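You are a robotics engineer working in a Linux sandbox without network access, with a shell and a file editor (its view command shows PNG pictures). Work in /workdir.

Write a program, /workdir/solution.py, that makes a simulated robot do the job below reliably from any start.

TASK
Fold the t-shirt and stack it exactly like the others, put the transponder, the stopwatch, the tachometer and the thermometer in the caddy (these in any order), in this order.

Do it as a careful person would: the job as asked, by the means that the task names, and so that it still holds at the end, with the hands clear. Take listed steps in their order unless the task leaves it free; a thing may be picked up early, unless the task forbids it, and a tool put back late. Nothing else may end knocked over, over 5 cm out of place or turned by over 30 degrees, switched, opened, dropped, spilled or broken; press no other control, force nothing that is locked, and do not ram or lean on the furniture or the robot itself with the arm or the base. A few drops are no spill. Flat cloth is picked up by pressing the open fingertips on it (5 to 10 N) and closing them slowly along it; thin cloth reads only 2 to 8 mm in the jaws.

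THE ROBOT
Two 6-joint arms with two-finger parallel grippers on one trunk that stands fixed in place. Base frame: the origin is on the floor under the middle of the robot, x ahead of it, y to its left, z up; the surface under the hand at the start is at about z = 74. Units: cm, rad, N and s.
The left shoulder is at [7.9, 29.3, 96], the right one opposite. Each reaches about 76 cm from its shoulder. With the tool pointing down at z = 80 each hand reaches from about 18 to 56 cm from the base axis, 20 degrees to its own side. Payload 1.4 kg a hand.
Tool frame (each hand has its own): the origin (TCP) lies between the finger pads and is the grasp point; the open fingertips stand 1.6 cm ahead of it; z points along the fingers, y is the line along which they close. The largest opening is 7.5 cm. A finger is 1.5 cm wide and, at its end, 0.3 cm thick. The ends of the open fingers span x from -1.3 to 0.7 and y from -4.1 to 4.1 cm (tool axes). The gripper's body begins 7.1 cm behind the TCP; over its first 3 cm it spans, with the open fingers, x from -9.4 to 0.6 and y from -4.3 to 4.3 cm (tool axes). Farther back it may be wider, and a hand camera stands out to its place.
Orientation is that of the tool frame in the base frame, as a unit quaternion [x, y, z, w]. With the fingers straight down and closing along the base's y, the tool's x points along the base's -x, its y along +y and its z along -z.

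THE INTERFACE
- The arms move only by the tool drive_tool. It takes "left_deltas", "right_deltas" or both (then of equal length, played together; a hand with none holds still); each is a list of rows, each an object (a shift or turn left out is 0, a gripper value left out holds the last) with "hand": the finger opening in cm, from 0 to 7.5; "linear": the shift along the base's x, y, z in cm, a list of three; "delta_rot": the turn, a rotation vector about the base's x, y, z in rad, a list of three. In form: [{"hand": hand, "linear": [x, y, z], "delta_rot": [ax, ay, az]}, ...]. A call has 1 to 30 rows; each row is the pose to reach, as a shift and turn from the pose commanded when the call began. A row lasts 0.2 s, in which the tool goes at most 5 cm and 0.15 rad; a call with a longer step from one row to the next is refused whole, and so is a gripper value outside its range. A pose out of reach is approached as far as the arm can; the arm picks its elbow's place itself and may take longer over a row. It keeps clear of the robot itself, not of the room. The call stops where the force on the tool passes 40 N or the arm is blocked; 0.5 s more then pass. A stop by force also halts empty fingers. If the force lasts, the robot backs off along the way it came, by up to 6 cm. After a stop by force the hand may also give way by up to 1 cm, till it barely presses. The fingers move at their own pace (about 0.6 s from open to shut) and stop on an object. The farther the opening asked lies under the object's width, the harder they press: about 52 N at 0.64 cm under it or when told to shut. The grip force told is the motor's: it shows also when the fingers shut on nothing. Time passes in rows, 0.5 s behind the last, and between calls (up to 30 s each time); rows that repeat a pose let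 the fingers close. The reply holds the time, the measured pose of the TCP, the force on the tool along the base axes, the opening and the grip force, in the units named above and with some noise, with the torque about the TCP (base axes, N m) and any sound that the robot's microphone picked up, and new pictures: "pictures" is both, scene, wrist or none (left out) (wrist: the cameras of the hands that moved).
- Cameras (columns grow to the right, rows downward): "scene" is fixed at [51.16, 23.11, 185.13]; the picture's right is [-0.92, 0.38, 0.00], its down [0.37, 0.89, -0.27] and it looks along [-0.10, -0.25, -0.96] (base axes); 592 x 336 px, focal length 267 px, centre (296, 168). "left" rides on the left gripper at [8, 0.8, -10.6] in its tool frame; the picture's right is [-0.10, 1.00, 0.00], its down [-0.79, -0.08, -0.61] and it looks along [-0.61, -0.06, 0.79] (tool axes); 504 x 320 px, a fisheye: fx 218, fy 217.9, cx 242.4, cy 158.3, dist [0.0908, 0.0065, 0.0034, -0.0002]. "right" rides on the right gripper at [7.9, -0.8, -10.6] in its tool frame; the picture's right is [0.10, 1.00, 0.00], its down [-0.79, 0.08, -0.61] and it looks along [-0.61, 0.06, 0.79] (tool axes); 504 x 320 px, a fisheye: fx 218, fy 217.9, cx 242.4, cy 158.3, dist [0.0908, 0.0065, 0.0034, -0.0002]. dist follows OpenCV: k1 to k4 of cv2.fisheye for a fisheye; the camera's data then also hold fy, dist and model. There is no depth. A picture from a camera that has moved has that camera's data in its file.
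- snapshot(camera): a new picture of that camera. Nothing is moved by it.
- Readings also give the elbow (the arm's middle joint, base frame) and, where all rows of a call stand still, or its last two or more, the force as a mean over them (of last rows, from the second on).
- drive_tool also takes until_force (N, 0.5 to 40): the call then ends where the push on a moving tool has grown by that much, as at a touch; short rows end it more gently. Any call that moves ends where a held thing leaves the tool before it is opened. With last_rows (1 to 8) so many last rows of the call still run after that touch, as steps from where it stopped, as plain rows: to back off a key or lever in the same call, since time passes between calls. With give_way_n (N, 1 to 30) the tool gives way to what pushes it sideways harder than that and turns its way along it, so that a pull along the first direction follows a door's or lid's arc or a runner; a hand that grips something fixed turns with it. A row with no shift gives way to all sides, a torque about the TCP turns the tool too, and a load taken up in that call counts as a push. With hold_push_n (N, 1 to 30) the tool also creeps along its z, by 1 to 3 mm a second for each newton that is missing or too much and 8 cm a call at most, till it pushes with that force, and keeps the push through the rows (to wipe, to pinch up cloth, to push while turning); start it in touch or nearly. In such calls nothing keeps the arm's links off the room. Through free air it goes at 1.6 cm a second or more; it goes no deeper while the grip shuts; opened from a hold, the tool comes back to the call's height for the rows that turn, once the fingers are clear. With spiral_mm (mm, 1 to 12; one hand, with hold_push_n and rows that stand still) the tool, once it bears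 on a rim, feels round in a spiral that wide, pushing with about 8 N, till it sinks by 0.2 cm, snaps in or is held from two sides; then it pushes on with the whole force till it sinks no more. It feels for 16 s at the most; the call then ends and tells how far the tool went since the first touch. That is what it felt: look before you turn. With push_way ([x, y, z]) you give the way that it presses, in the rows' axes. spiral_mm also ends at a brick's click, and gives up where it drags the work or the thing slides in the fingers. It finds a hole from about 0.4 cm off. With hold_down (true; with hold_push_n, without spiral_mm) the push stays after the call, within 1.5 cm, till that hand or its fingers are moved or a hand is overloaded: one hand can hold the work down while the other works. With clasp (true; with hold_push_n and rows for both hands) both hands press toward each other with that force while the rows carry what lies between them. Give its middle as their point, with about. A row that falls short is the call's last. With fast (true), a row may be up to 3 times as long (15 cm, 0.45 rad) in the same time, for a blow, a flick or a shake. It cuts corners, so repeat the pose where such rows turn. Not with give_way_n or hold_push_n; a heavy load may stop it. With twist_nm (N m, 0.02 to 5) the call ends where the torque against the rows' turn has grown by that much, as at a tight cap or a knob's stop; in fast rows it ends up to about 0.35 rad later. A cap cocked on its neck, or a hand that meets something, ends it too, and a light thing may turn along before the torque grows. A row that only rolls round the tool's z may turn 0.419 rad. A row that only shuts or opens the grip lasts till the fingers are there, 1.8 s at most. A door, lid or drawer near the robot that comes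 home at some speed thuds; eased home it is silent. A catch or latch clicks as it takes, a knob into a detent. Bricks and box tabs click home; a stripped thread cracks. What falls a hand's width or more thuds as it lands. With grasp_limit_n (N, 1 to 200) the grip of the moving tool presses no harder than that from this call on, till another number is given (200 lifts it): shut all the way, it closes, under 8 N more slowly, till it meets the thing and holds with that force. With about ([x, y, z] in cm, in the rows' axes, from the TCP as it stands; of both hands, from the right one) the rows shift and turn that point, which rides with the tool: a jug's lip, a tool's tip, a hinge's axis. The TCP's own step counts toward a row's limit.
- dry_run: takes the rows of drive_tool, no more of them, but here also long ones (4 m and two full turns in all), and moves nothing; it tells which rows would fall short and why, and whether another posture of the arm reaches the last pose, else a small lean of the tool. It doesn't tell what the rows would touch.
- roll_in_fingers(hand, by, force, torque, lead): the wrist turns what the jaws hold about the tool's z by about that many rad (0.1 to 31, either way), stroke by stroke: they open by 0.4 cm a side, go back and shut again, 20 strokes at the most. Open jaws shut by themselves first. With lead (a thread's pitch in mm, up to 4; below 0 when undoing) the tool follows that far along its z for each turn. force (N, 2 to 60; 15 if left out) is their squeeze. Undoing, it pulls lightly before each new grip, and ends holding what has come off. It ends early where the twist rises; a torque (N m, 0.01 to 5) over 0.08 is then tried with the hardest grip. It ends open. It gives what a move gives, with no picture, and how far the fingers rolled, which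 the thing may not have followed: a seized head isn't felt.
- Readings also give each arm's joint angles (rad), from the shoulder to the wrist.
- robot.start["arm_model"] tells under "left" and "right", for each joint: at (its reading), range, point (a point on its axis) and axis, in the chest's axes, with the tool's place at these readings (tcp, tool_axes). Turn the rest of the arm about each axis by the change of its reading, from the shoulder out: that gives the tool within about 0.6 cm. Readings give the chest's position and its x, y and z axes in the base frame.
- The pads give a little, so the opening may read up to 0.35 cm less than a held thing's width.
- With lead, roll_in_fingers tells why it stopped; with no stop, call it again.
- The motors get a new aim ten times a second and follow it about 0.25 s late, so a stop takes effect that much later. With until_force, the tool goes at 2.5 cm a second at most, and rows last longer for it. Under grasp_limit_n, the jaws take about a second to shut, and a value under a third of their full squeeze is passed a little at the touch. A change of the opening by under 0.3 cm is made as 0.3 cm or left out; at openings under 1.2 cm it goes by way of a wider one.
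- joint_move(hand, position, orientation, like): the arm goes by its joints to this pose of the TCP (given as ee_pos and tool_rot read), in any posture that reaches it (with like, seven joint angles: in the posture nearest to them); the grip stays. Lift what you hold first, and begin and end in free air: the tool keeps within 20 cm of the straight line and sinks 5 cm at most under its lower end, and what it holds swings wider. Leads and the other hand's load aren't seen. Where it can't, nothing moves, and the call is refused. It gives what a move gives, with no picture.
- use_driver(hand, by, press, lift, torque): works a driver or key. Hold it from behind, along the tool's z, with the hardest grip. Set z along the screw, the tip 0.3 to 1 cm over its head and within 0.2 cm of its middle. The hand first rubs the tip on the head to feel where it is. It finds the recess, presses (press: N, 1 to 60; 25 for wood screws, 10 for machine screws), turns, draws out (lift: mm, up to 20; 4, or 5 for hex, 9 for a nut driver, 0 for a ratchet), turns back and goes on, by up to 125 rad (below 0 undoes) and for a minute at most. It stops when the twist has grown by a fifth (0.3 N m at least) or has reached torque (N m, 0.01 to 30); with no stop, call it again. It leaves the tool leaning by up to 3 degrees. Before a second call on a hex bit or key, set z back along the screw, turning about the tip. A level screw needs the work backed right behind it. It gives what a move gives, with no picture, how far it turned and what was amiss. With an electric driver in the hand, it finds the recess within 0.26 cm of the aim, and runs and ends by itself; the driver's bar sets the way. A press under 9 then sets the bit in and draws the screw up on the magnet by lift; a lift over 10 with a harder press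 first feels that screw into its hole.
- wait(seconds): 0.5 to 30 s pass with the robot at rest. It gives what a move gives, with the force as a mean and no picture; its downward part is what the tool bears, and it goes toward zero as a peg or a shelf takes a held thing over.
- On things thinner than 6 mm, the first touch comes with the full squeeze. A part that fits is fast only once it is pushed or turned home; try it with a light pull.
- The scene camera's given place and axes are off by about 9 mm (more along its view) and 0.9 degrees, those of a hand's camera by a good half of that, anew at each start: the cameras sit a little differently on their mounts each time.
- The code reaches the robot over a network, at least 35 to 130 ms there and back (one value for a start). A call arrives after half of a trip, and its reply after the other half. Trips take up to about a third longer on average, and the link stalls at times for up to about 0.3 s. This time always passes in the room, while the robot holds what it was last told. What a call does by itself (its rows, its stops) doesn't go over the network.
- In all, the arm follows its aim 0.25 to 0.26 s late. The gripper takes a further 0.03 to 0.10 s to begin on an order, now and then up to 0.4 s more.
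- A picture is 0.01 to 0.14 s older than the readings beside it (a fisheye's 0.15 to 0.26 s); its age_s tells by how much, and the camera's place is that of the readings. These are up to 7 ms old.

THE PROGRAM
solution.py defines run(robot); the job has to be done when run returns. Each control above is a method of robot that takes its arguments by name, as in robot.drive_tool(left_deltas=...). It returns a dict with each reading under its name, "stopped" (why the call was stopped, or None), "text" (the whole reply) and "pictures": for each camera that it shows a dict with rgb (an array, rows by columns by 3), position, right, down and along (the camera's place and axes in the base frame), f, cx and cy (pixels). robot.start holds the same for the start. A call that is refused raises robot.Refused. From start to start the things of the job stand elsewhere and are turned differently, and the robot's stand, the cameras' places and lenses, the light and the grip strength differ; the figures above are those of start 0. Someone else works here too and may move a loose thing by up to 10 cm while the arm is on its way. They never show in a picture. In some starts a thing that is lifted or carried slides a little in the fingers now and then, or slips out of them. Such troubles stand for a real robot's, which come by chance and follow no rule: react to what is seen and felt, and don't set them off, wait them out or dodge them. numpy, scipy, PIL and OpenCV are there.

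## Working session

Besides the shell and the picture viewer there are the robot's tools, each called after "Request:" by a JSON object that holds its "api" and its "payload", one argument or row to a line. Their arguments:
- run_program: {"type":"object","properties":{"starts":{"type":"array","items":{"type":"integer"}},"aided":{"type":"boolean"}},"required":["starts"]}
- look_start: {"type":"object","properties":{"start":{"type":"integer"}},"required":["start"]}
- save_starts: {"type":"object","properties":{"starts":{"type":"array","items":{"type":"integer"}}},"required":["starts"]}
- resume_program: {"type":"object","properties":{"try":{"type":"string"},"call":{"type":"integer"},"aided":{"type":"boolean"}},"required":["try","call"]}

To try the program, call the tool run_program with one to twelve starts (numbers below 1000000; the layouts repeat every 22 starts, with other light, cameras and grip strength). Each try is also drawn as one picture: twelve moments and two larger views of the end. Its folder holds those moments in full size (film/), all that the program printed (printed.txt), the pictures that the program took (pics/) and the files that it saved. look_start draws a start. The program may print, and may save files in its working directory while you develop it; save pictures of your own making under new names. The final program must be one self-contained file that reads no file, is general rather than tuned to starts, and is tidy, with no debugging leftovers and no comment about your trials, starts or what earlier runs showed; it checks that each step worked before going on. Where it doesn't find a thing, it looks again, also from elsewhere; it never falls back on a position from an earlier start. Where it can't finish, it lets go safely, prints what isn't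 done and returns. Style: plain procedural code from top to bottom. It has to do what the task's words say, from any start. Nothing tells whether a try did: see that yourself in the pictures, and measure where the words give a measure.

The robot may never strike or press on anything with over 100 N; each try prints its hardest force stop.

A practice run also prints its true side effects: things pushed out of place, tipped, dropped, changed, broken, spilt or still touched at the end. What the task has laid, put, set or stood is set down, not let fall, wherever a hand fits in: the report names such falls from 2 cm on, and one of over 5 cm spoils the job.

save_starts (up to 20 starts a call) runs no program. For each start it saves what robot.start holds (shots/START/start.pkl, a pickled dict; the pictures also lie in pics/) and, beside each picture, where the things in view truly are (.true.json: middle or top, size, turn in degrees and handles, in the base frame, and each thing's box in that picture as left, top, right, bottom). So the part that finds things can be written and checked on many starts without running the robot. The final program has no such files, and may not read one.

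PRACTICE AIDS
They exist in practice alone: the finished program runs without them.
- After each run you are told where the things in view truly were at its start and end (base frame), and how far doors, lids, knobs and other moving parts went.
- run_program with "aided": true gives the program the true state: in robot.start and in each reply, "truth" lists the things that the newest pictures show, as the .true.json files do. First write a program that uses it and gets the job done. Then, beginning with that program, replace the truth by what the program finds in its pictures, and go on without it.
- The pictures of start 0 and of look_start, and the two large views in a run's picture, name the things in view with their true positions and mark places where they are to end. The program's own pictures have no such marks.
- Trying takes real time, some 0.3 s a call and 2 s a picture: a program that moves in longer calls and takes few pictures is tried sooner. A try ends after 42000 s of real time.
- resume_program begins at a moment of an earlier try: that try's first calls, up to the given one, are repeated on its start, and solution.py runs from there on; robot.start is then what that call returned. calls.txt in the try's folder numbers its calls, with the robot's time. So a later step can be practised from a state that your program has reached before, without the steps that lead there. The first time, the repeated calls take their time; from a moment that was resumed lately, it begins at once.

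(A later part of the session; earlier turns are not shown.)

View /workdir/v/s.png

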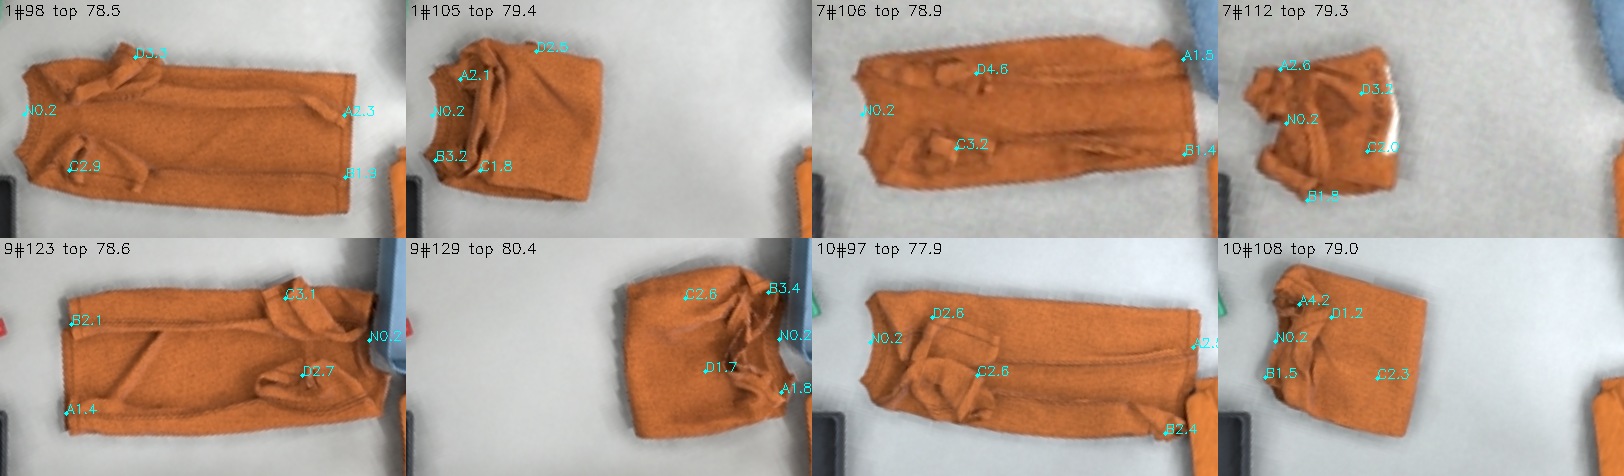

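```bash
cd /workdir; ls; wc -l src/*.py; cat src/a_arm.py src/b_move.py
```

```text
build.sh
cal1.py
cal2.py
cal3.py
cal4.py
cal5.py
cal6.py
ds.py
e1.py
e2.py
ev.py
exp_dry.py
fake.py
fitballs.py
fitballs2.py
g2.py
gapchk.py
lay.py
lg.sh
mont.py
mt.py
old
ortho.py
pics
pinchstat.py
rd.py
replay.py
runs
sheet.py
shots
si.py
solution.py
src
st.py
start0
sub.py
summ.py
sv.py
sv2.py
t10.py
t4.py
t5.py
t6.py
t7.py
t8.py
t9.py
tpl.py
v
view1.py
view2.py
view3.py
view4.py
view5.py
view6.py
view7.py
view8.py
z1.py
z10.py
z11.py
z12.py
z13.py
z2.py
z3.py
z4.py
z5.py
z6.py
z7.py
z8.py
z9.py
  158 src/a_arm.py
  240 src/b_move.py
  105 src/c_cam.py
  120 src/d_cal.py
   59 src/dbg.py
   90 src/e_shape.py
  146 src/f_room.py
  119 src/g_pinch.py
  245 src/h_spread.py
  212 src/i_fold.py
  215 src/k_items.py
    5 src/var.py
   22 src/z_run.py
 1736 total
import itertools
import re

import numpy as np
import cv2
from scipy import ndimage, optimize, spatial
from scipy.spatial.transform import Rotation

TABLE = 74.0
SIDES = ("left", "right")
SIGN = {"left": 1.0, "right": -1.0}
OTHER = {"left": "right", "right": "left"}
UP = np.array([0.0, 0.0, 1.0])

# ---------------------------------------------------------------- arm geometry

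ARM_BASE = {"left": np.array([6.0, 30.0, 96.0]), "right": np.array([6.0, -30.0, 96.0])}
UPPER_ARM, FOREARM, FOREARM_BEND, WRIST_LINK = 26.4, 25.23, 0.2402, 7.4
TOOL_OFFSET = np.array([4.39, 0.0, 16.64])
JOINT_LOW = np.array([-2.5, -1.53, 0.42, -1.535, -1.53, -2.059])
JOINT_HIGH = np.array([2.5, 2.05, 3.05, 1.535, 1.53, 2.059])
ROLL_LIMIT = 1.96


def unit(v):
    v = np.asarray(v, float)
    return v / max(np.linalg.norm(v), 1e-9)


def turn(vector):
    return cv2.Rodrigues(np.asarray(vector, float))[0]


def arm_chain(side, q):
    """Shoulder, elbow, wrist, wrist centre and TCP, and the tool's axes, for six joint angles."""
    out = np.array([np.cos(q[0]), np.sin(q[0]), 0.0])
    across = np.array([-out[1], out[0], 0.0])
    shoulder = ARM_BASE[side] + 2.0 * out
    elbow = shoulder + UPPER_ARM * (np.sin(q[1]) * out + np.cos(q[1]) * UP)
    bend = q[1] + q[2] - FOREARM_BEND
    wrist = elbow + FOREARM * (np.sin(bend) * out + np.cos(bend) * UP)
    pitch = q[1] + q[2] + q[3]
    link = np.sin(pitch) * out + np.cos(pitch) * UP
    centre = wrist + WRIST_LINK * link
    z = np.cos(q[4]) * link + np.sin(q[4]) * across
    x, y = np.cos(pitch) * out - np.sin(pitch) * UP, np.cos(q[4]) * across - np.sin(q[4]) * link
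    axes = np.array([x, y, z]).T @ turn(q[5] * UP)
    return np.array([shoulder, elbow, wrist, centre, centre + axes @ TOOL_OFFSET]), axes


def joints_for(side, position, axes):
    """Joint angles for a tool pose and their margin to the limits (below 0: out of reach)."""
    centre = position - axes @ TOOL_OFFSET - ARM_BASE[side]
    yaw = np.arctan2(centre[1], centre[0])
    out = np.array([np.cos(yaw), np.sin(yaw), 0.0])
    across = np.array([-out[1], out[0], 0.0])
    z = axes[:, 2]
    pitch = np.arctan2(z @ out, z[2]) % (2 * np.pi)
    r = centre @ out - 2.0 - WRIST_LINK * np.sin(pitch)
    h = centre[2] - WRIST_LINK * np.cos(pitch)
    cosine = (r * r + h * h - UPPER_ARM ** 2 - FOREARM ** 2) / (2 * UPPER_ARM * FOREARM)
    bend = np.arccos(np.clip(cosine, -1, 0.99))
    lean = np.arctan2(r, h) - np.arctan2(FOREARM * np.sin(bend), UPPER_ARM + FOREARM * np.cos(bend))
    x = np.cos(pitch) * out - np.sin(pitch) * UP
    roll = np.arctan2(-axes[:, 1] @ x, axes[:, 0] @ x)
    q = np.array([yaw, lean, bend + FOREARM_BEND - 7 * max(cosine - 0.99, 0), pitch - lean - bend - FOREARM_BEND,
                  np.arcsin(np.clip(z @ across, -1, 1)), roll])
    return q, min((q - JOINT_LOW).min(), (JOINT_HIGH - q).min())


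def tool_axes(yaw=0.0, tilt=0.0, heading=None):
    """Fingers down, turned by yaw about the vertical, then leaned by tilt toward heading."""
    heading = yaw if heading is None else heading
    lean = turn(tilt * np.array([np.sin(heading), -np.cos(heading), 0.0]))
    return lean @ turn(yaw * UP) @ np.diag([-1.0, 1.0, -1.0])


def bearing(side, point):
    return np.arctan2(point[1] - ARM_BASE[side][1], point[0] - ARM_BASE[side][0])


def wrapped(angle):
    return (angle + np.pi) % (2 * np.pi) - np.pi


def level(angle):
    return np.array([np.cos(angle), np.sin(angle), 0.0])


def angle_of(vector):
    return np.arctan2(vector[1], vector[0])


def leaned(side, position, axes, lean):
    """The tool's axes leaned away from the shoulder and rolled into the wrist's range, and their margin."""
    axes = turn(lean * level(bearing(side, position) - np.pi / 2)) @ axes
    q, margin = joints_for(side, position, axes)
    for _ in range(3):
        if abs(q[5]) > ROLL_LIMIT + 0.02:
            axes = axes @ turn((np.sign(q[5]) * ROLL_LIMIT - q[5]) * UP)
            q, margin = joints_for(side, position, axes)
    return axes, margin


def within_reach(side, position, axes, margin=0.04, most=2.2):
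    """The pose, with the fingers leaned only as far as the arm's reach demands."""
    position = np.asarray(position, float)
    for lean in sorted(0.12 * np.arange(-6, most / 0.12), key=abs):
        if leaned(side, position, axes, lean)[1] >= margin:
            for step in np.sign(lean) * np.array([0.06, 0.03, 0.015]) if lean else ():
                if leaned(side, position, axes, lean - step)[1] >= margin:
                    lean -= step
            return position, leaned(side, position, axes, lean)[0]
    return position, axes


def pose_at(side, position, yaw=None, tilt=0.0):
    heading = bearing(side, position)
    return within_reach(side, position, tool_axes(heading if yaw is None else yaw, tilt, heading))


# Balls that cover an arm: link (upper arm, forearm, wrist, hand), place across and along the link, and radius.
BALLS = np.array([(0, 0, 26.6 * t, 5.5) for t in np.linspace(0, 1, 7)]
                 + [(1, 3.3 - 2 * t, 6.8 + 18.6 * t, 4.2) for t in np.linspace(0, 1, 5)]
                 + [(2, 0, 6.3, 4.2), (2, 6.3, 6.6, 3.5), (3, -0.6, -0.2, 1.6), (3, -2, -5.5, 3.9), (3, -5, -8, 4.6),
                    (3, -4, -13, 3.2), (3, 2.7, -12.9, 1.1), (3, 7.9, -12, 1.9)])
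LINKS, RADII = BALLS[:, 0].astype(int), BALLS[:, 3]


def arm_balls(side, pose):
    """Centres of the balls that cover the arm and its hand in this pose."""
    q = joints_for(side, *pose)[0]
    chain = arm_chain(side, q)[0]
    along = np.diff(chain[:4], axis=0) / [[UPPER_ARM], [FOREARM], [WRIST_LINK]]
    across = along @ turn(np.pi / 2 * level(q[0] + np.pi / 2))
    return (np.vstack([chain[:3], pose[0]])[LINKS] + BALLS[:, 1:2] * np.vstack([across, pose[1][:, 0]])[LINKS]
            + BALLS[:, 2:3] * np.vstack([along, pose[1][:, 2]])[LINKS])


def arm_gaps(balls):
    """The distances between the balls of one arm and those of the other."""
    return (spatial.distance.cdist(balls["left"], balls["right"]) - RADII[:, None] - RADII).ravel()


def box_gaps(boxes, points):
    """Distances of points from upright boxes (x, y, angle, half length, half width, top); below 0 inside."""
    boxes, points = np.array(list(boxes)), np.asarray(points)[:, :, None]
    local = (points[:, 0] - boxes[:, 0] + 1j * (points[:, 1] - boxes[:, 1])) * np.exp(-1j * boxes[:, 2])
    beyond = np.array([np.abs(local.real) - boxes[:, 3], np.abs(local.imag) - boxes[:, 4], points[:, 2] - boxes[:, 5]])
    return (np.linalg.norm(np.maximum(beyond, 0), axis=0) + np.minimum(beyond.max(0), 0)).min(1)


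def room_gaps(boxes, balls):
    """The distances of an arm's balls from the boxes, of the hand from the table, and of its camera from the shoulder."""
    return np.hstack([(box_gaps(boxes, balls) - RADII)[6:], (balls[:, 2] - RADII - TABLE)[-4:],
                      np.linalg.norm(balls[-1] - balls[0]) - 7.5])



# ---------------------------------------------------------------- moving

FINGERTIP = np.array([0.2, 0.0, 1.6])
FULL_REACH, ARM_CLEARANCE, ROOM_CLEARANCE = 77.0, 3.6, 1.5
JOINT_STIFFNESS = np.repeat([8000.0, 1000.0], 3)
TOUCH_LEVEL = TABLE + 0.3


def measured(rig, side):
    reply = rig["reply"]
    return np.array(reply[side + "_ee_pos"], float), Rotation.from_quat(reply[side + "_tool_rot"]).as_matrix()


def tool_at(side, q):
    chain, axes = arm_chain(side, q)
    return chain[-1], axes


def true_tip(rig, side):
    """Where the fingertips are, with the calibrated errors of the joints allowed for."""
    return fingertip(tool_at(side, joints_for(side, *measured(rig, side))[0] + rig["fixes"][side][:6]))


def aimed(rig, side, pose, force=0.0):
    """What to command so that the soft arm truly takes this pose and bears down there with that force."""
    q, margin = joints_for(side, *pose)
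    if margin < -0.05:
        return pose
    heights = np.array([fingertip(tool_at(side, q + step))[2] for step in 0.01 * np.eye(7, 6)])
    give = force * (heights[:6] - heights[6]) / 0.01 / JOINT_STIFFNESS
    return tool_at(side, np.clip(q - rig["fixes"][side][:6] - give, JOINT_LOW + 0.02, JOINT_HIGH - 0.02))


def opening(rig, side):
    return rig["reply"][side + "_finger_gap"]


def turn_between(a, b):
    return Rotation.from_matrix(b @ a.T).as_rotvec()


def leg(start, goals, step):
    """Poses that take the hands together along straight lines, at most step cm at a time."""
    ends = {s: (joints_for(s, *start[s])[0], joints_for(s, *goals[s])[0]) for s in goals}
    track = [goals]
    for _ in range(4):
        worst = max(max(np.linalg.norm(b[s][0] - a[s][0]) / step, np.linalg.norm(turn_between(a[s][1], b[s][1])) / 0.145)
                    for a, b in zip([start] + track, track) for s in goals)
        if worst <= 1 or len(track) > 40:
            break
        count = min(int(np.ceil(len(track) * worst)), 2 * len(track) + 30)
        track = [{s: within_reach(s, (1 - t) * start[s][0] + t * goals[s][0], arm_chain(s, a + t * (b - a))[1], 0.02, 0.7)
                  for s, (a, b) in ends.items()} for t in np.arange(1, count) / count] + [goals]
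    return track


def rows_to(rig, start, poses, caution, split=True):
    """The rows of one short step, with the hands leaned aside where they would meet the robot or a joint would end."""
    balls = {s: arm_balls(s, pose) for s, pose in {**rig["aim"], **poses}.items()}
    if arm_gaps(balls).min() < ARM_CLEARANCE + caution - 1 or any(
            joints_for(s, *poses[s])[1] < 0.01 + 0.03 * caution
            or np.linalg.norm(turn_between(start[s][1], poses[s][1])) > 0.5
            or room_gaps([rig["boxes"]["plate"]], balls[s]).min() < 0.5 + caution
            or room_gaps([rig["boxes"]["bound"]], balls[s]).min() < -0.5 for s in poses):
        wishes = {s: (fingertip(poses[s]), poses[s][1]) for s in poses}
        poses = arranged(rig, wishes, start, even=3, caution=caution, leeway=0.3)[0]
    moves = {s: (poses[s][0] - start[s][0], turn_between(start[s][1], poses[s][1])) for s in poses}
    pace = np.clip(min((box_gaps([rig["boxes"]["bound"]], balls[s]) - RADII).min() for s in poses) / 5, 0.3, 1)
    count = int(max(max(np.linalg.norm(shift) / 4.95, np.linalg.norm(spin) / 0.148)
                    for shift, spin in moves.values()) / pace) + 1
    rows = [start]
    for t in np.arange(1, count + 1) / count:
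        row = {s: (start[s][0] + t * shift, turn(t * spin) @ start[s][1]) for s, (shift, spin) in moves.items()}
        rows += rows_to(rig, rows[-1], row, caution, False) if split and count > 1 else [row]
    return rows[1:]


def safe_rows(rig, steps, caution):
    """The rows, as poses and finger openings, that lead from the commanded poses through these steps."""
    rows, last = [(rig["aim"], {})], None
    for poses, hands in steps:
        rows += [(row, hands) for row in ([rows[-1][0]] if poses is last else rows_to(rig, rows[-1][0], poses, caution))]
        last = poses
    return rows[1:]


def as_deltas(rig, rows):
    return {s + "_deltas": [dict({"hand": float(hands[s])} if s in hands else {},
                                 linear=(poses[s][0] - rig["aim"][s][0]).tolist(),
                                 delta_rot=turn_between(rig["aim"][s][1], poses[s][1]).tolist())
                            for poses, hands in rows] for s in rows[0][0]}


def stage(poses=None, hands=None, step=4.8, hold=0):
    """One part of a motion: poses to go to, finger openings, cm a row, and rows of rest behind it."""
    return poses or {}, hands or {}, step, hold


def drive(rig, *stages, **options):
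    """Plays the stages one after the other, going on where the arm merely lags. False if it met or lost something."""
    now = {s: rig["aim"][s] for s in SIDES if any(s in part[0] or s in part[1] for part in stages)}
    steps, caution = [], 0
    for poses, hands, step, hold in stages:
        for goals in leg(now, poses, step) if poses else []:
            now = {**now, **goals}
            steps.append((now, hands))
        steps += [(now, hands)] * (hold + (not poses))
    rows, hitches = safe_rows(rig, steps, caution), 0
    while rows:
        deltas = as_deltas(rig, rows[:30])
        try:
            if caution < 3 and "fall short" in rig["robot"].dry_run(**deltas)["text"]:
                caution += 1.5
                rows = safe_rows(rig, rows, caution)
                continue
            rig["reply"] = reply = rig["robot"].drive_tool(**deltas, **options)
        except rig["robot"].Refused:
            note("REFUSED !!", traceback.format_exc()[-300:])
            return False
        if not reply["stopped"] and "out of reach" not in reply["text"]:
            rig["aim"].update(rows[:30][-1][0])
            rows = rows[30:]
            continue
        rig["aim"].update({s: measured(rig, s) for s in now})
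        rig["aim unsure"], hitches = True, hitches + 1
        last = re.search(r"row (\d+)", reply["text"])
        if not last or hitches > 3 or re.search("on something|force on the tool|left the tool", reply["text"]):
            return False
        rows = safe_rows(rig, rows[int(last[1]) - bool(reply["stopped"]):], caution + 0.7 * hitches)
    return True


def shifted(rig, sides, shift):
    """The commanded poses of these hands, shifted."""
    return {s: within_reach(s, rig["aim"][s][0] + shift, rig["aim"][s][1]) for s in sides}



def tip_pose(point, axes):
    """The pose that puts the fingertips on this point."""
    return np.asarray(point, float) - axes @ FINGERTIP, axes


def fingertip(pose):
    return pose[0] + pose[1] @ FINGERTIP


def failed_before(rig, pose):
    """How many of the grips that have failed were made in about this pose."""
    return sum(np.linalg.norm(position - pose[0]) < 2.5 and np.linalg.norm(turn_between(axes, pose[1])) < 0.3
               for position, axes in rig["failed grips"])


def yaw_of(axes):
    return angle_of(axes[:, 1]) - np.pi / 2


def arranged(rig, wishes, seeds=None, even=0.0, square=1.0, caution=0.0, leeway=np.inf):
    """Poses with the fingertips on the wished points, turned as near to the wished axes as reach and room allow.

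    even keeps both fingertips at one height, square keeps the way they close, and leeway limits the turn away from the
    seeds. Also gives what the compromise costs."""
    if leeway > 1:
        seeds = {s: within_reach(s, *tip_pose(wishes[s][0], (seeds or wishes)[s][1])) for s in wishes}
    balls, margin = {s: arm_balls(s, rig["aim"][s]) for s in SIDES}, 0.12 + 0.02 * caution

    def poses_at(x):
        return {s: tip_pose(wishes[s][0], turn(spin) @ seeds[s][1]) for s, spin in zip(wishes, x.reshape(-1, 3))}

    def strain(x):
        parts = [0.15 * x]
        for s, pose in poses_at(x).items():
            balls[s], off = arm_balls(s, pose), pose[1] - wishes[s][1]
            q = joints_for(s, *pose)[0]
            parts += [square * off[:, 1], off[:, 2], 15 * (q - np.clip(q, JOINT_LOW + margin, JOINT_HIGH - margin)),
                      [even * off[2, 1]],
                      1.5 * np.maximum(ROOM_CLEARANCE + caution - room_gaps(rig["boxes"].values(), balls[s]), 0)]
        return np.concatenate(parts + [1.5 * np.maximum(ARM_CLEARANCE + caution - arm_gaps(balls), 0)])

    best = optimize.least_squares(strain, np.full(3 * len(wishes), 0.05), bounds=(-leeway, leeway), ftol=0.003,
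                                  max_nfev=25)
    return poses_at(best.x), best.cost


def way_through(rig, path, steps):
    """Stages that take the fingertips through wished points and axes, at so many cm a row."""
    poses, stages = rig["aim"], []
    for wishes, step in zip(path, np.broadcast_to(steps, len(path))):
        beyond = {s: max(np.linalg.norm(wishes[s][0] - ARM_BASE[s]) - FULL_REACH, 0) for s in wishes}
        poses = arranged(rig, {s: (point - beyond[s] * unit(point - ARM_BASE[s]), axes)
                               for s, (point, axes) in wishes.items()}, poses)[0]
        stages.append(stage({s: aimed(rig, s, pose) for s, pose in poses.items()}, step=step))
    return stages


def glide(rig, path, steps=4.0):
    return drive(rig, *way_through(rig, path, steps))


def free_way(rig, goals, hands=None, hold=0):
    """Stages that take empty hands to these poses: together if they keep clear so, else one after the other."""
    def clearance(order):
        now, gaps = dict(rig["aim"]), [ARM_CLEARANCE - 0.7]
        for part in order:
            for row in leg(now, part, 4.8):
                now = {**now, **row}
                gaps.append(arm_gaps({s: arm_balls(s, now[s]) for s in SIDES}).min())
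        return min(gaps)

    order = [goals]
    if len(goals) > 1 and clearance(order) < ARM_CLEARANCE - 0.7:
        order = max([order] + [[{s: goals[s]}, {OTHER[s]: goals[OTHER[s]]}] for s in SIDES], key=clearance)
    return [stage(part, hands) for part in order[:-1]] + [stage(order[-1], hands, hold=hold)]



def part_hands(rig):
    """Moves the hands straight up and apart, one after the other."""
    balls = {s: arm_balls(s, measured(rig, s)) for s in SIDES}
    left, right = divmod(arm_gaps(balls).argmin(), len(BALLS))
    for s in SIDES:
        way = SIGN[s] * unit(balls["left"][left] - balls["right"][right]) + UP
        rig["reply"] = rig["robot"].drive_tool(**{s + "_deltas": [{"linear": (k * way).tolist()} for k in (1, 2, 3, 4)]})
        rig["aim"][s], rig["aim unsure"] = measured(rig, s), True


def withdraw(rig, goals, hands=None):
    """Takes the empty hands up and to poses in free air; after a stop, their readings there tell what is commanded."""
    for _ in range(3):
        low = [s for s in goals if measured(rig, s)[0][2] < TABLE + 9]
        if low:
            drive(rig, stage(shifted(rig, low, 9 * UP), step=2.5))
        if drive(rig, *free_way(rig, goals, hands)):
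            if rig.pop("aim unsure", False):
                rig["aim"] = {s: measured(rig, s) for s in SIDES}
            return
        part_hands(rig)
```

```bash
cd /workdir; cat src/c_cam.py src/d_cal.py src/e_shape.py
```

```text
# ---------------------------------------------------------------- cameras


def camera_axes(picture):
    return np.column_stack([picture["right"], picture["down"], picture["along"]])


def fisheye_radius(picture, angle):
    k, s = picture["dist"], angle * angle
    return angle * (1 + s * (k[0] + s * (k[1] + s * (k[2] + s * k[3]))))


def project(picture, points):
    """Pixels (column, row) of points of the base frame."""
    p = (np.asarray(points, float) - picture["position"]) @ camera_axes(picture)
    if "dist" in picture:
        r = np.maximum(np.hypot(p[..., 0], p[..., 1]), 1e-9)
        scale = fisheye_radius(picture, np.arctan2(r, p[..., 2])) / r
    else:
        scale = 1 / np.maximum(p[..., 2], 1e-6)
    focal = np.array([picture["f"], picture.get("fy", picture["f"])])
    return p[..., :2] * scale[..., None] * focal + [picture["cx"], picture["cy"]]


def rays(picture, pixels):
    """Unit directions in the base frame of pixels (column, row)."""
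    focal = np.array([picture["f"], picture.get("fy", picture["f"])])
    p = (np.asarray(pixels, float) - [picture["cx"], picture["cy"]]) / focal
    r = np.maximum(np.linalg.norm(p, axis=-1, keepdims=True), 1e-9)
    if "dist" in picture:
        angles = np.linspace(0, 1.7, 400)
        angle = np.interp(r, fisheye_radius(picture, angles), angles)
    else:
        angle = np.arctan(r)
    return np.concatenate([p / r * np.sin(angle), np.cos(angle)], -1) @ camera_axes(picture).T


def on_level(picture, pixels, z):
    """Where the rays of these pixels meet the level z."""
    d = rays(picture, pixels)
    return picture["position"] + d * ((z - picture["position"][2]) / np.minimum(d[..., 2:], -1e-3))


def sample(image, pixels):
    pixels = np.asarray(pixels, np.float32)
    return cv2.remap(image, pixels[..., 0], pixels[..., 1], cv2.INTER_LINEAR)


def moved_camera(picture, fix):
    """The picture with its camera shifted by fix[:3] and turned by fix[3:]."""
    axes = turn(fix[3:]) @ camera_axes(picture)
    return dict(picture, position=picture["position"] + fix[:3],
                right=axes[:, 0], down=axes[:, 1], along=axes[:, 2])


# ---------------------------------------------------------------- colours

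# name: hue, hue tolerance (OpenCV units), least saturation
COLOURS = {"transponder": (177, 6, 110), "stopwatch": (25, 6, 110), "tachometer": (111, 9, 120),
           "thermometer": (74, 20, 60), "cloth": (10.5, 6.5, 125), "basket": (103, 10, 60)}
INSTRUMENTS = ("transponder", "stopwatch", "tachometer", "thermometer")


def balanced(picture):
    """The picture's colours scaled so that its large grey surfaces are a neutral 160."""
    rgb = picture["rgb"].astype(np.float32)
    some = rgb[::4, ::4].reshape(-1, 3)
    grey = some[some.min(1) > 0.6 * some.max(1)]
    grey = grey[grey.sum(1) >= np.median(grey.sum(1))]
    return rgb * np.float32(160 / np.maximum(np.median(grey, 0), 1))


def colour_mask(rgb, name):
    hue, tolerance, saturation = COLOURS[name]
    hsv = cv2.cvtColor(rgb, cv2.COLOR_RGB2HSV)
    return ((np.abs((hsv[..., 0] / 2 - hue + 90) % 180 - 90) <= tolerance)
            & (hsv[..., 1] * 255 > saturation) & (hsv[..., 1] * hsv[..., 2] > 20))


def disc(radius):
    size = 2 * int(round(radius)) + 1
    return cv2.getStructuringElement(cv2.MORPH_ELLIPSE, (size, size))


def morph(mask, operation, radius):
    return cv2.morphologyEx(mask.astype(np.uint8), operation, disc(radius)) > 0


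def patches(mask, least=1):
    """The connected parts of a mask, largest first."""
    count, labels, stats, _ = cv2.connectedComponentsWithStats(mask.astype(np.uint8))
    order = sorted(range(1, count), key=lambda i: -stats[i, cv2.CC_STAT_AREA])
    return [labels == i for i in order[:12] if stats[i, cv2.CC_STAT_AREA] >= least]


def pixels_of(mask):
    return np.argwhere(mask)[:, ::-1].astype(np.float32)


def hull_centre(points):
    moments = cv2.moments(cv2.convexHull(np.asarray(points, np.float32)))
    if moments["m00"] < 1e-6:
        return np.mean(points, 0)
    return np.array([moments["m10"], moments["m01"]]) / moments["m00"]

# ---------------------------------------------------------------- finding things and calibrating the cameras

MARK_HEIGHT = {"transponder": 0.9, "stopwatch": 0.9, "tachometer": 1.0, "thermometer": 0.9, "print": 4.0}
MARK_AREA = {"transponder": (5, 30), "stopwatch": (9, 45), "tachometer": (9, 50), "thermometer": (7, 45),
             "print": (35, 110)}
SHUT_TIP = np.array([0.6, 0.0, 1.6])


def on_table(point):
    return 14 < point[0] < 86 and -58 < point[1] < 70


def find_mark(picture, name, near=None, reach=14.0):
    """The outline, in the base frame, of an instrument or of the pile's print if it shows whole, else None."""
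    rgb = balanced(picture)
    if name == "print":
        cloth = colour_mask(rgb, "cloth")
        mask = ndimage.binary_fill_holes(cloth) & ~cloth & (rgb.min(2) > 70)
    else:
        mask = morph(colour_mask(rgb, name), cv2.MORPH_CLOSE, max(150 / (picture["position"][2] - TABLE), 2))
    hidden = np.zeros(mask.shape, bool)
    if "dist" in picture:
        dark = patches(morph(cv2.blur(rgb, (3, 3)).max(2) < 62, cv2.MORPH_OPEN, 2), 500)
        hidden = morph(sum((patch for patch in dark if patch[-40:].any()), hidden), cv2.MORPH_DILATE, 4)
        hidden[:118] = False
    hidden[:2] = hidden[-2:] = hidden[:, :2] = hidden[:, -2:] = True
    background = np.any([np.ptp(rgb, axis=2) < 10 + 0.2 * rgb.max(2)]
                        + [colour_mask(rgb, other) for other in INSTRUMENTS if other != name], axis=0)
    for patch in patches(mask, 15):
        outline = on_level(picture, pixels_of(patch), TABLE + MARK_HEIGHT[name])[:, :2].astype(np.float32)
        centre, area = hull_centre(outline), cv2.contourArea(cv2.convexHull(outline))
        around = morph(patch, cv2.MORPH_DILATE, 5) & ~morph(patch, cv2.MORPH_DILATE, 3)
        alone = name == "print" or background[around].mean() > 0.7
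        if (MARK_AREA[name][0] < area < MARK_AREA[name][1] and on_table(centre) and alone and not hidden[patch].any()
                and (near is None or np.linalg.norm(centre - near[:2]) < reach)):
            return cv2.convexHull(outline)[:, 0]
    return None


def mark_place(name, outline):
    return np.append(hull_centre(outline), TABLE + MARK_HEIGHT[name])


def shut_tip_pixel(picture):
    """Where the shut fingers end in their own camera's picture."""
    window = cv2.GaussianBlur(balanced(picture).max(2), (0, 0), 1)[105:185, 215:270]
    fingers = patches(window < 0.5 * np.median(window[-8:, 15:40]) + 55)
    pixels = pixels_of(fingers[0]) if fingers else np.array([[27.0, 27.0]])
    return pixels[pixels[:, 1] < pixels[:, 1].min() + 2].mean(0) + [215, 105]


def true_tool(picture, fix):
    return tool_at(picture["side"], picture["joints"] + fix[:6])


def corrected(picture, fix):
    """The picture with its camera where the calibration puts it."""
    if "side" not in picture:
        return moved_camera(picture, fix)
    (read, read_axes), (position, axes) = picture["tool"], true_tool(picture, fix)
    camera = axes @ turn(fix[9:12]) @ read_axes.T @ camera_axes(picture)
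    return dict(picture, position=position + axes @ ((picture["position"] - read) @ read_axes + fix[6:9]),
                right=camera[:, 0], down=camera[:, 1], along=camera[:, 2])


def calibrate(pictures, marks):
    """Errors of the scene camera's place and of each arm's joints and camera that make all pictures agree."""
    names, sightings = list(marks), []
    for picture in pictures:
        seen = {name: find_mark(picture, name, marks[name]) for name in names}
        seen = {names.index(name): mark_place(name, outline) for name, outline in seen.items() if outline is not None}
        if seen:
            sightings.append((picture, list(seen), project(picture, list(seen.values()))))
    own = {s: [picture for picture in pictures if picture.get("side") == s] for s in SIDES}
    tips = {s: np.median([shut_tip_pixel(picture) for picture in own[s]], 0) for s in SIDES}
    places = np.array([marks[name] for name in names])

    def split(x):
        return {"scene": x[:6], "left": x[6:18], "right": x[18:30]}

    def misfit(x):
        fixes, points = split(x), places + np.pad(x[30:].reshape(-1, 2), ((0, 0), (0, 1)))
        parts = [x[:3] / 0.7, x[3:6] / 0.01]
        for picture, which, pixels in sightings:
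            error = project(corrected(picture, fixes[picture.get("side", "scene")]), points[which]) - pixels
            parts.append(error.ravel() / (1.5 if "side" in picture else 0.5))
        for s in SIDES:
            position, axes = true_tool(own[s][0], fixes[s])
            parts += [(project(corrected(own[s][0], fixes[s]), position + axes @ SHUT_TIP) - tips[s]) / 1.5,
                      fixes[s] / np.repeat([0.02, 0.05, 0.3, 0.006], 3)]
            parts += [(true_tool(picture, fixes[s])[0] - picture["tool"][0]) / 0.4 for picture in own[s]]
        return np.concatenate(parts)

    x = np.zeros(30 + 2 * len(names))
    for loss, scale in (("soft_l1", 1), ("cauchy", 2)):
        x = optimize.least_squares(misfit, x, loss=loss, f_scale=scale, x_scale="jac", max_nfev=20).x
    return split(x)


def settle(rig, side):
    """Waits till the soft arm has stopped swinging."""
    for _ in range(6):
        position, axes = measured(rig, side)
        rig["reply"] = rig["robot"].wait(seconds=0.5)
        now = measured(rig, side)
        if np.linalg.norm(now[0] - position) < 0.1 and np.linalg.norm(turn_between(axes, now[1])) < 0.006:
            return


def raw_picture(rig, camera):
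    if camera == "scene":
        return rig["robot"].snapshot(camera=camera)["pictures"][camera]
    settle(rig, camera)
    picture, tool = rig["robot"].snapshot(camera=camera)["pictures"][camera], measured(rig, camera)
    return dict(picture, side=camera, tool=tool, joints=joints_for(camera, *tool)[0])


def take_picture(rig, camera):
    return corrected(raw_picture(rig, camera), rig["fixes"][camera])


# ---------------------------------------------------------------- the shirt's shape

CELL = 0.25
PLAN = np.stack(np.meshgrid(np.arange(12, 88, CELL), np.arange(-62, 62, CELL)), -1)
# The flat shirt: across from its middle line, and up from its hem.
HEM_CORNER, ARMPIT, CUFF_BOTTOM, CUFF_TOP = np.array([[15.9, 0], [17.5, 28], [21.3, 27.7], [26.4, 36]])
SHOULDER, NECK_SIDE, PRINT_MIDDLE = np.array([[15.5, 42.9], [5.7, 46.9], [0, 29]])
HALF_SHIRT = np.array([HEM_CORNER, ARMPIT, CUFF_BOTTOM, CUFF_TOP, SHOULDER, NECK_SIDE, [2, 45.6]])
SHIRT = np.vstack([HALF_SHIRT, HALF_SHIRT[::-1] * [-1, 1]])


def plan_view(picture, z):
    """The picture's colours on the cells of the plan, taken to lie at the height z."""
    return sample(balanced(picture), project(picture, np.dstack([PLAN, np.full(PLAN.shape[:2], z)])))


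def cells(points):
    return np.clip(np.round((np.asarray(points)[..., :2] - PLAN[0, 0]) / CELL).astype(np.int32),
                   0, np.array(PLAN.shape[1::-1], np.int32) - 1)


def value_at(image, points):
    index = cells(points)
    return image[index[..., 1], index[..., 0]]


def covered(polygon):
    return cv2.fillPoly(np.zeros(PLAN.shape[:2], np.uint8), [cells(polygon)], 1) > 0


def area_of(mask):
    return mask.sum() * CELL ** 2


def rim(polygon, spacing=0.7):
    """Evenly spaced points round a counterclockwise polygon, and their outward normals."""
    closed = np.vstack([polygon, polygon[:1]])
    run = np.append(0, np.cumsum(np.linalg.norm(np.diff(closed, axis=0), axis=1)))
    points = np.column_stack([np.interp(np.arange(0, run[-1], spacing), run, closed[:, i]) for i in (0, 1)])
    along = ndimage.gaussian_filter1d(points, 0.6 / spacing, axis=0, order=1, mode="wrap")
    return points, along[:, ::-1] * [1, -1] / np.maximum(np.linalg.norm(along, axis=1, keepdims=True), 1e-9)


SHIRT_RIM = rim(SHIRT)


def outline_of(mask):
    """The outer edge of a mask of the plan, counterclockwise."""
    contour = max(cv2.findContours(mask.astype(np.uint8), cv2.RETR_EXTERNAL, cv2.CHAIN_APPROX_NONE)[0], key=len)
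    return ndimage.gaussian_filter1d(PLAN[0, 0] + CELL * contour[::-1, 0], 1.0, axis=0, mode="wrap")


def placed(frame, points):
    """Points given in a frame (x, y, angle), in the base frame."""
    return np.asarray(points, float) @ turn(frame[2] * UP)[:2, :2].T + frame[:2]


def seen_from(frame, points):
    return (np.asarray(points, float)[..., :2] - frame[:2]) @ turn(frame[2] * UP)[:2, :2]


def refined(model, edge, frame, widths):
    """The frame moved till the model's rim lies on the edge, and how well each point of the rim agrees."""
    frame, tree = np.array(frame, float), spatial.cKDTree(np.hstack([edge[0], 2 * edge[1]]))
    for width in widths:
        points, normals = placed(frame, model[0]), placed(frame * [0, 0, 1], model[1])
        distance, nearest = tree.query(np.hstack([points, 2 * normals]))
        weight, arm = np.exp(-0.5 * (distance / width) ** 2), points - frame[:2]
        slope = np.column_stack([normals, arm[:, 0] * normals[:, 1] - arm[:, 1] * normals[:, 0]])
        frame += np.linalg.solve((slope.T * weight) @ slope + np.diag([0.1, 0.1, 10]),
                                 (slope.T * weight) @ ((edge[0][nearest] - points) * normals).sum(1))
    return frame, weight


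def match_shirt(mask):
    """The frame in which the flat shirt best explains the cloth's edge, and how well each point of its rim agrees."""
    model, edge, guesses = SHIRT_RIM, rim(outline_of(mask)), []
    for angle in np.arange(0, 2 * np.pi, 0.1):
        points, normals = (placed([0, 0, angle], part[::2]) for part in model)
        i, j = np.nonzero(normals @ edge[1].T > 0.94)
        origins = np.clip(np.round((edge[0][j] - points[i]) / 1.5).astype(int) + 90, 0, 199)
        votes = cv2.blur(np.bincount(origins @ [200, 1], minlength=40000).reshape(200, 200).astype(np.float32), (3, 3))
        for _ in range(2):
            x, y = np.unravel_index(votes.argmax(), votes.shape)
            guesses.append((votes[x, y], 1.5 * (x - 90), 1.5 * (y - 90), angle))
            votes[max(x - 4, 0):x + 5, max(y - 4, 0):y + 5] = 0
    fits = [refined(model, edge, guess[1:], (3, 2, 1.5, 1.2, 1.2)) for guess in sorted(guesses)[-50:]]
    telling = 1 + 1.5 * (model[0][:, 1] > ARMPIT[1] - 4)
    return max(fits, key=lambda fit: fit[1] @ telling - 0.3 * area_of(mask & ~covered(placed(fit[0], SHIRT))))
```

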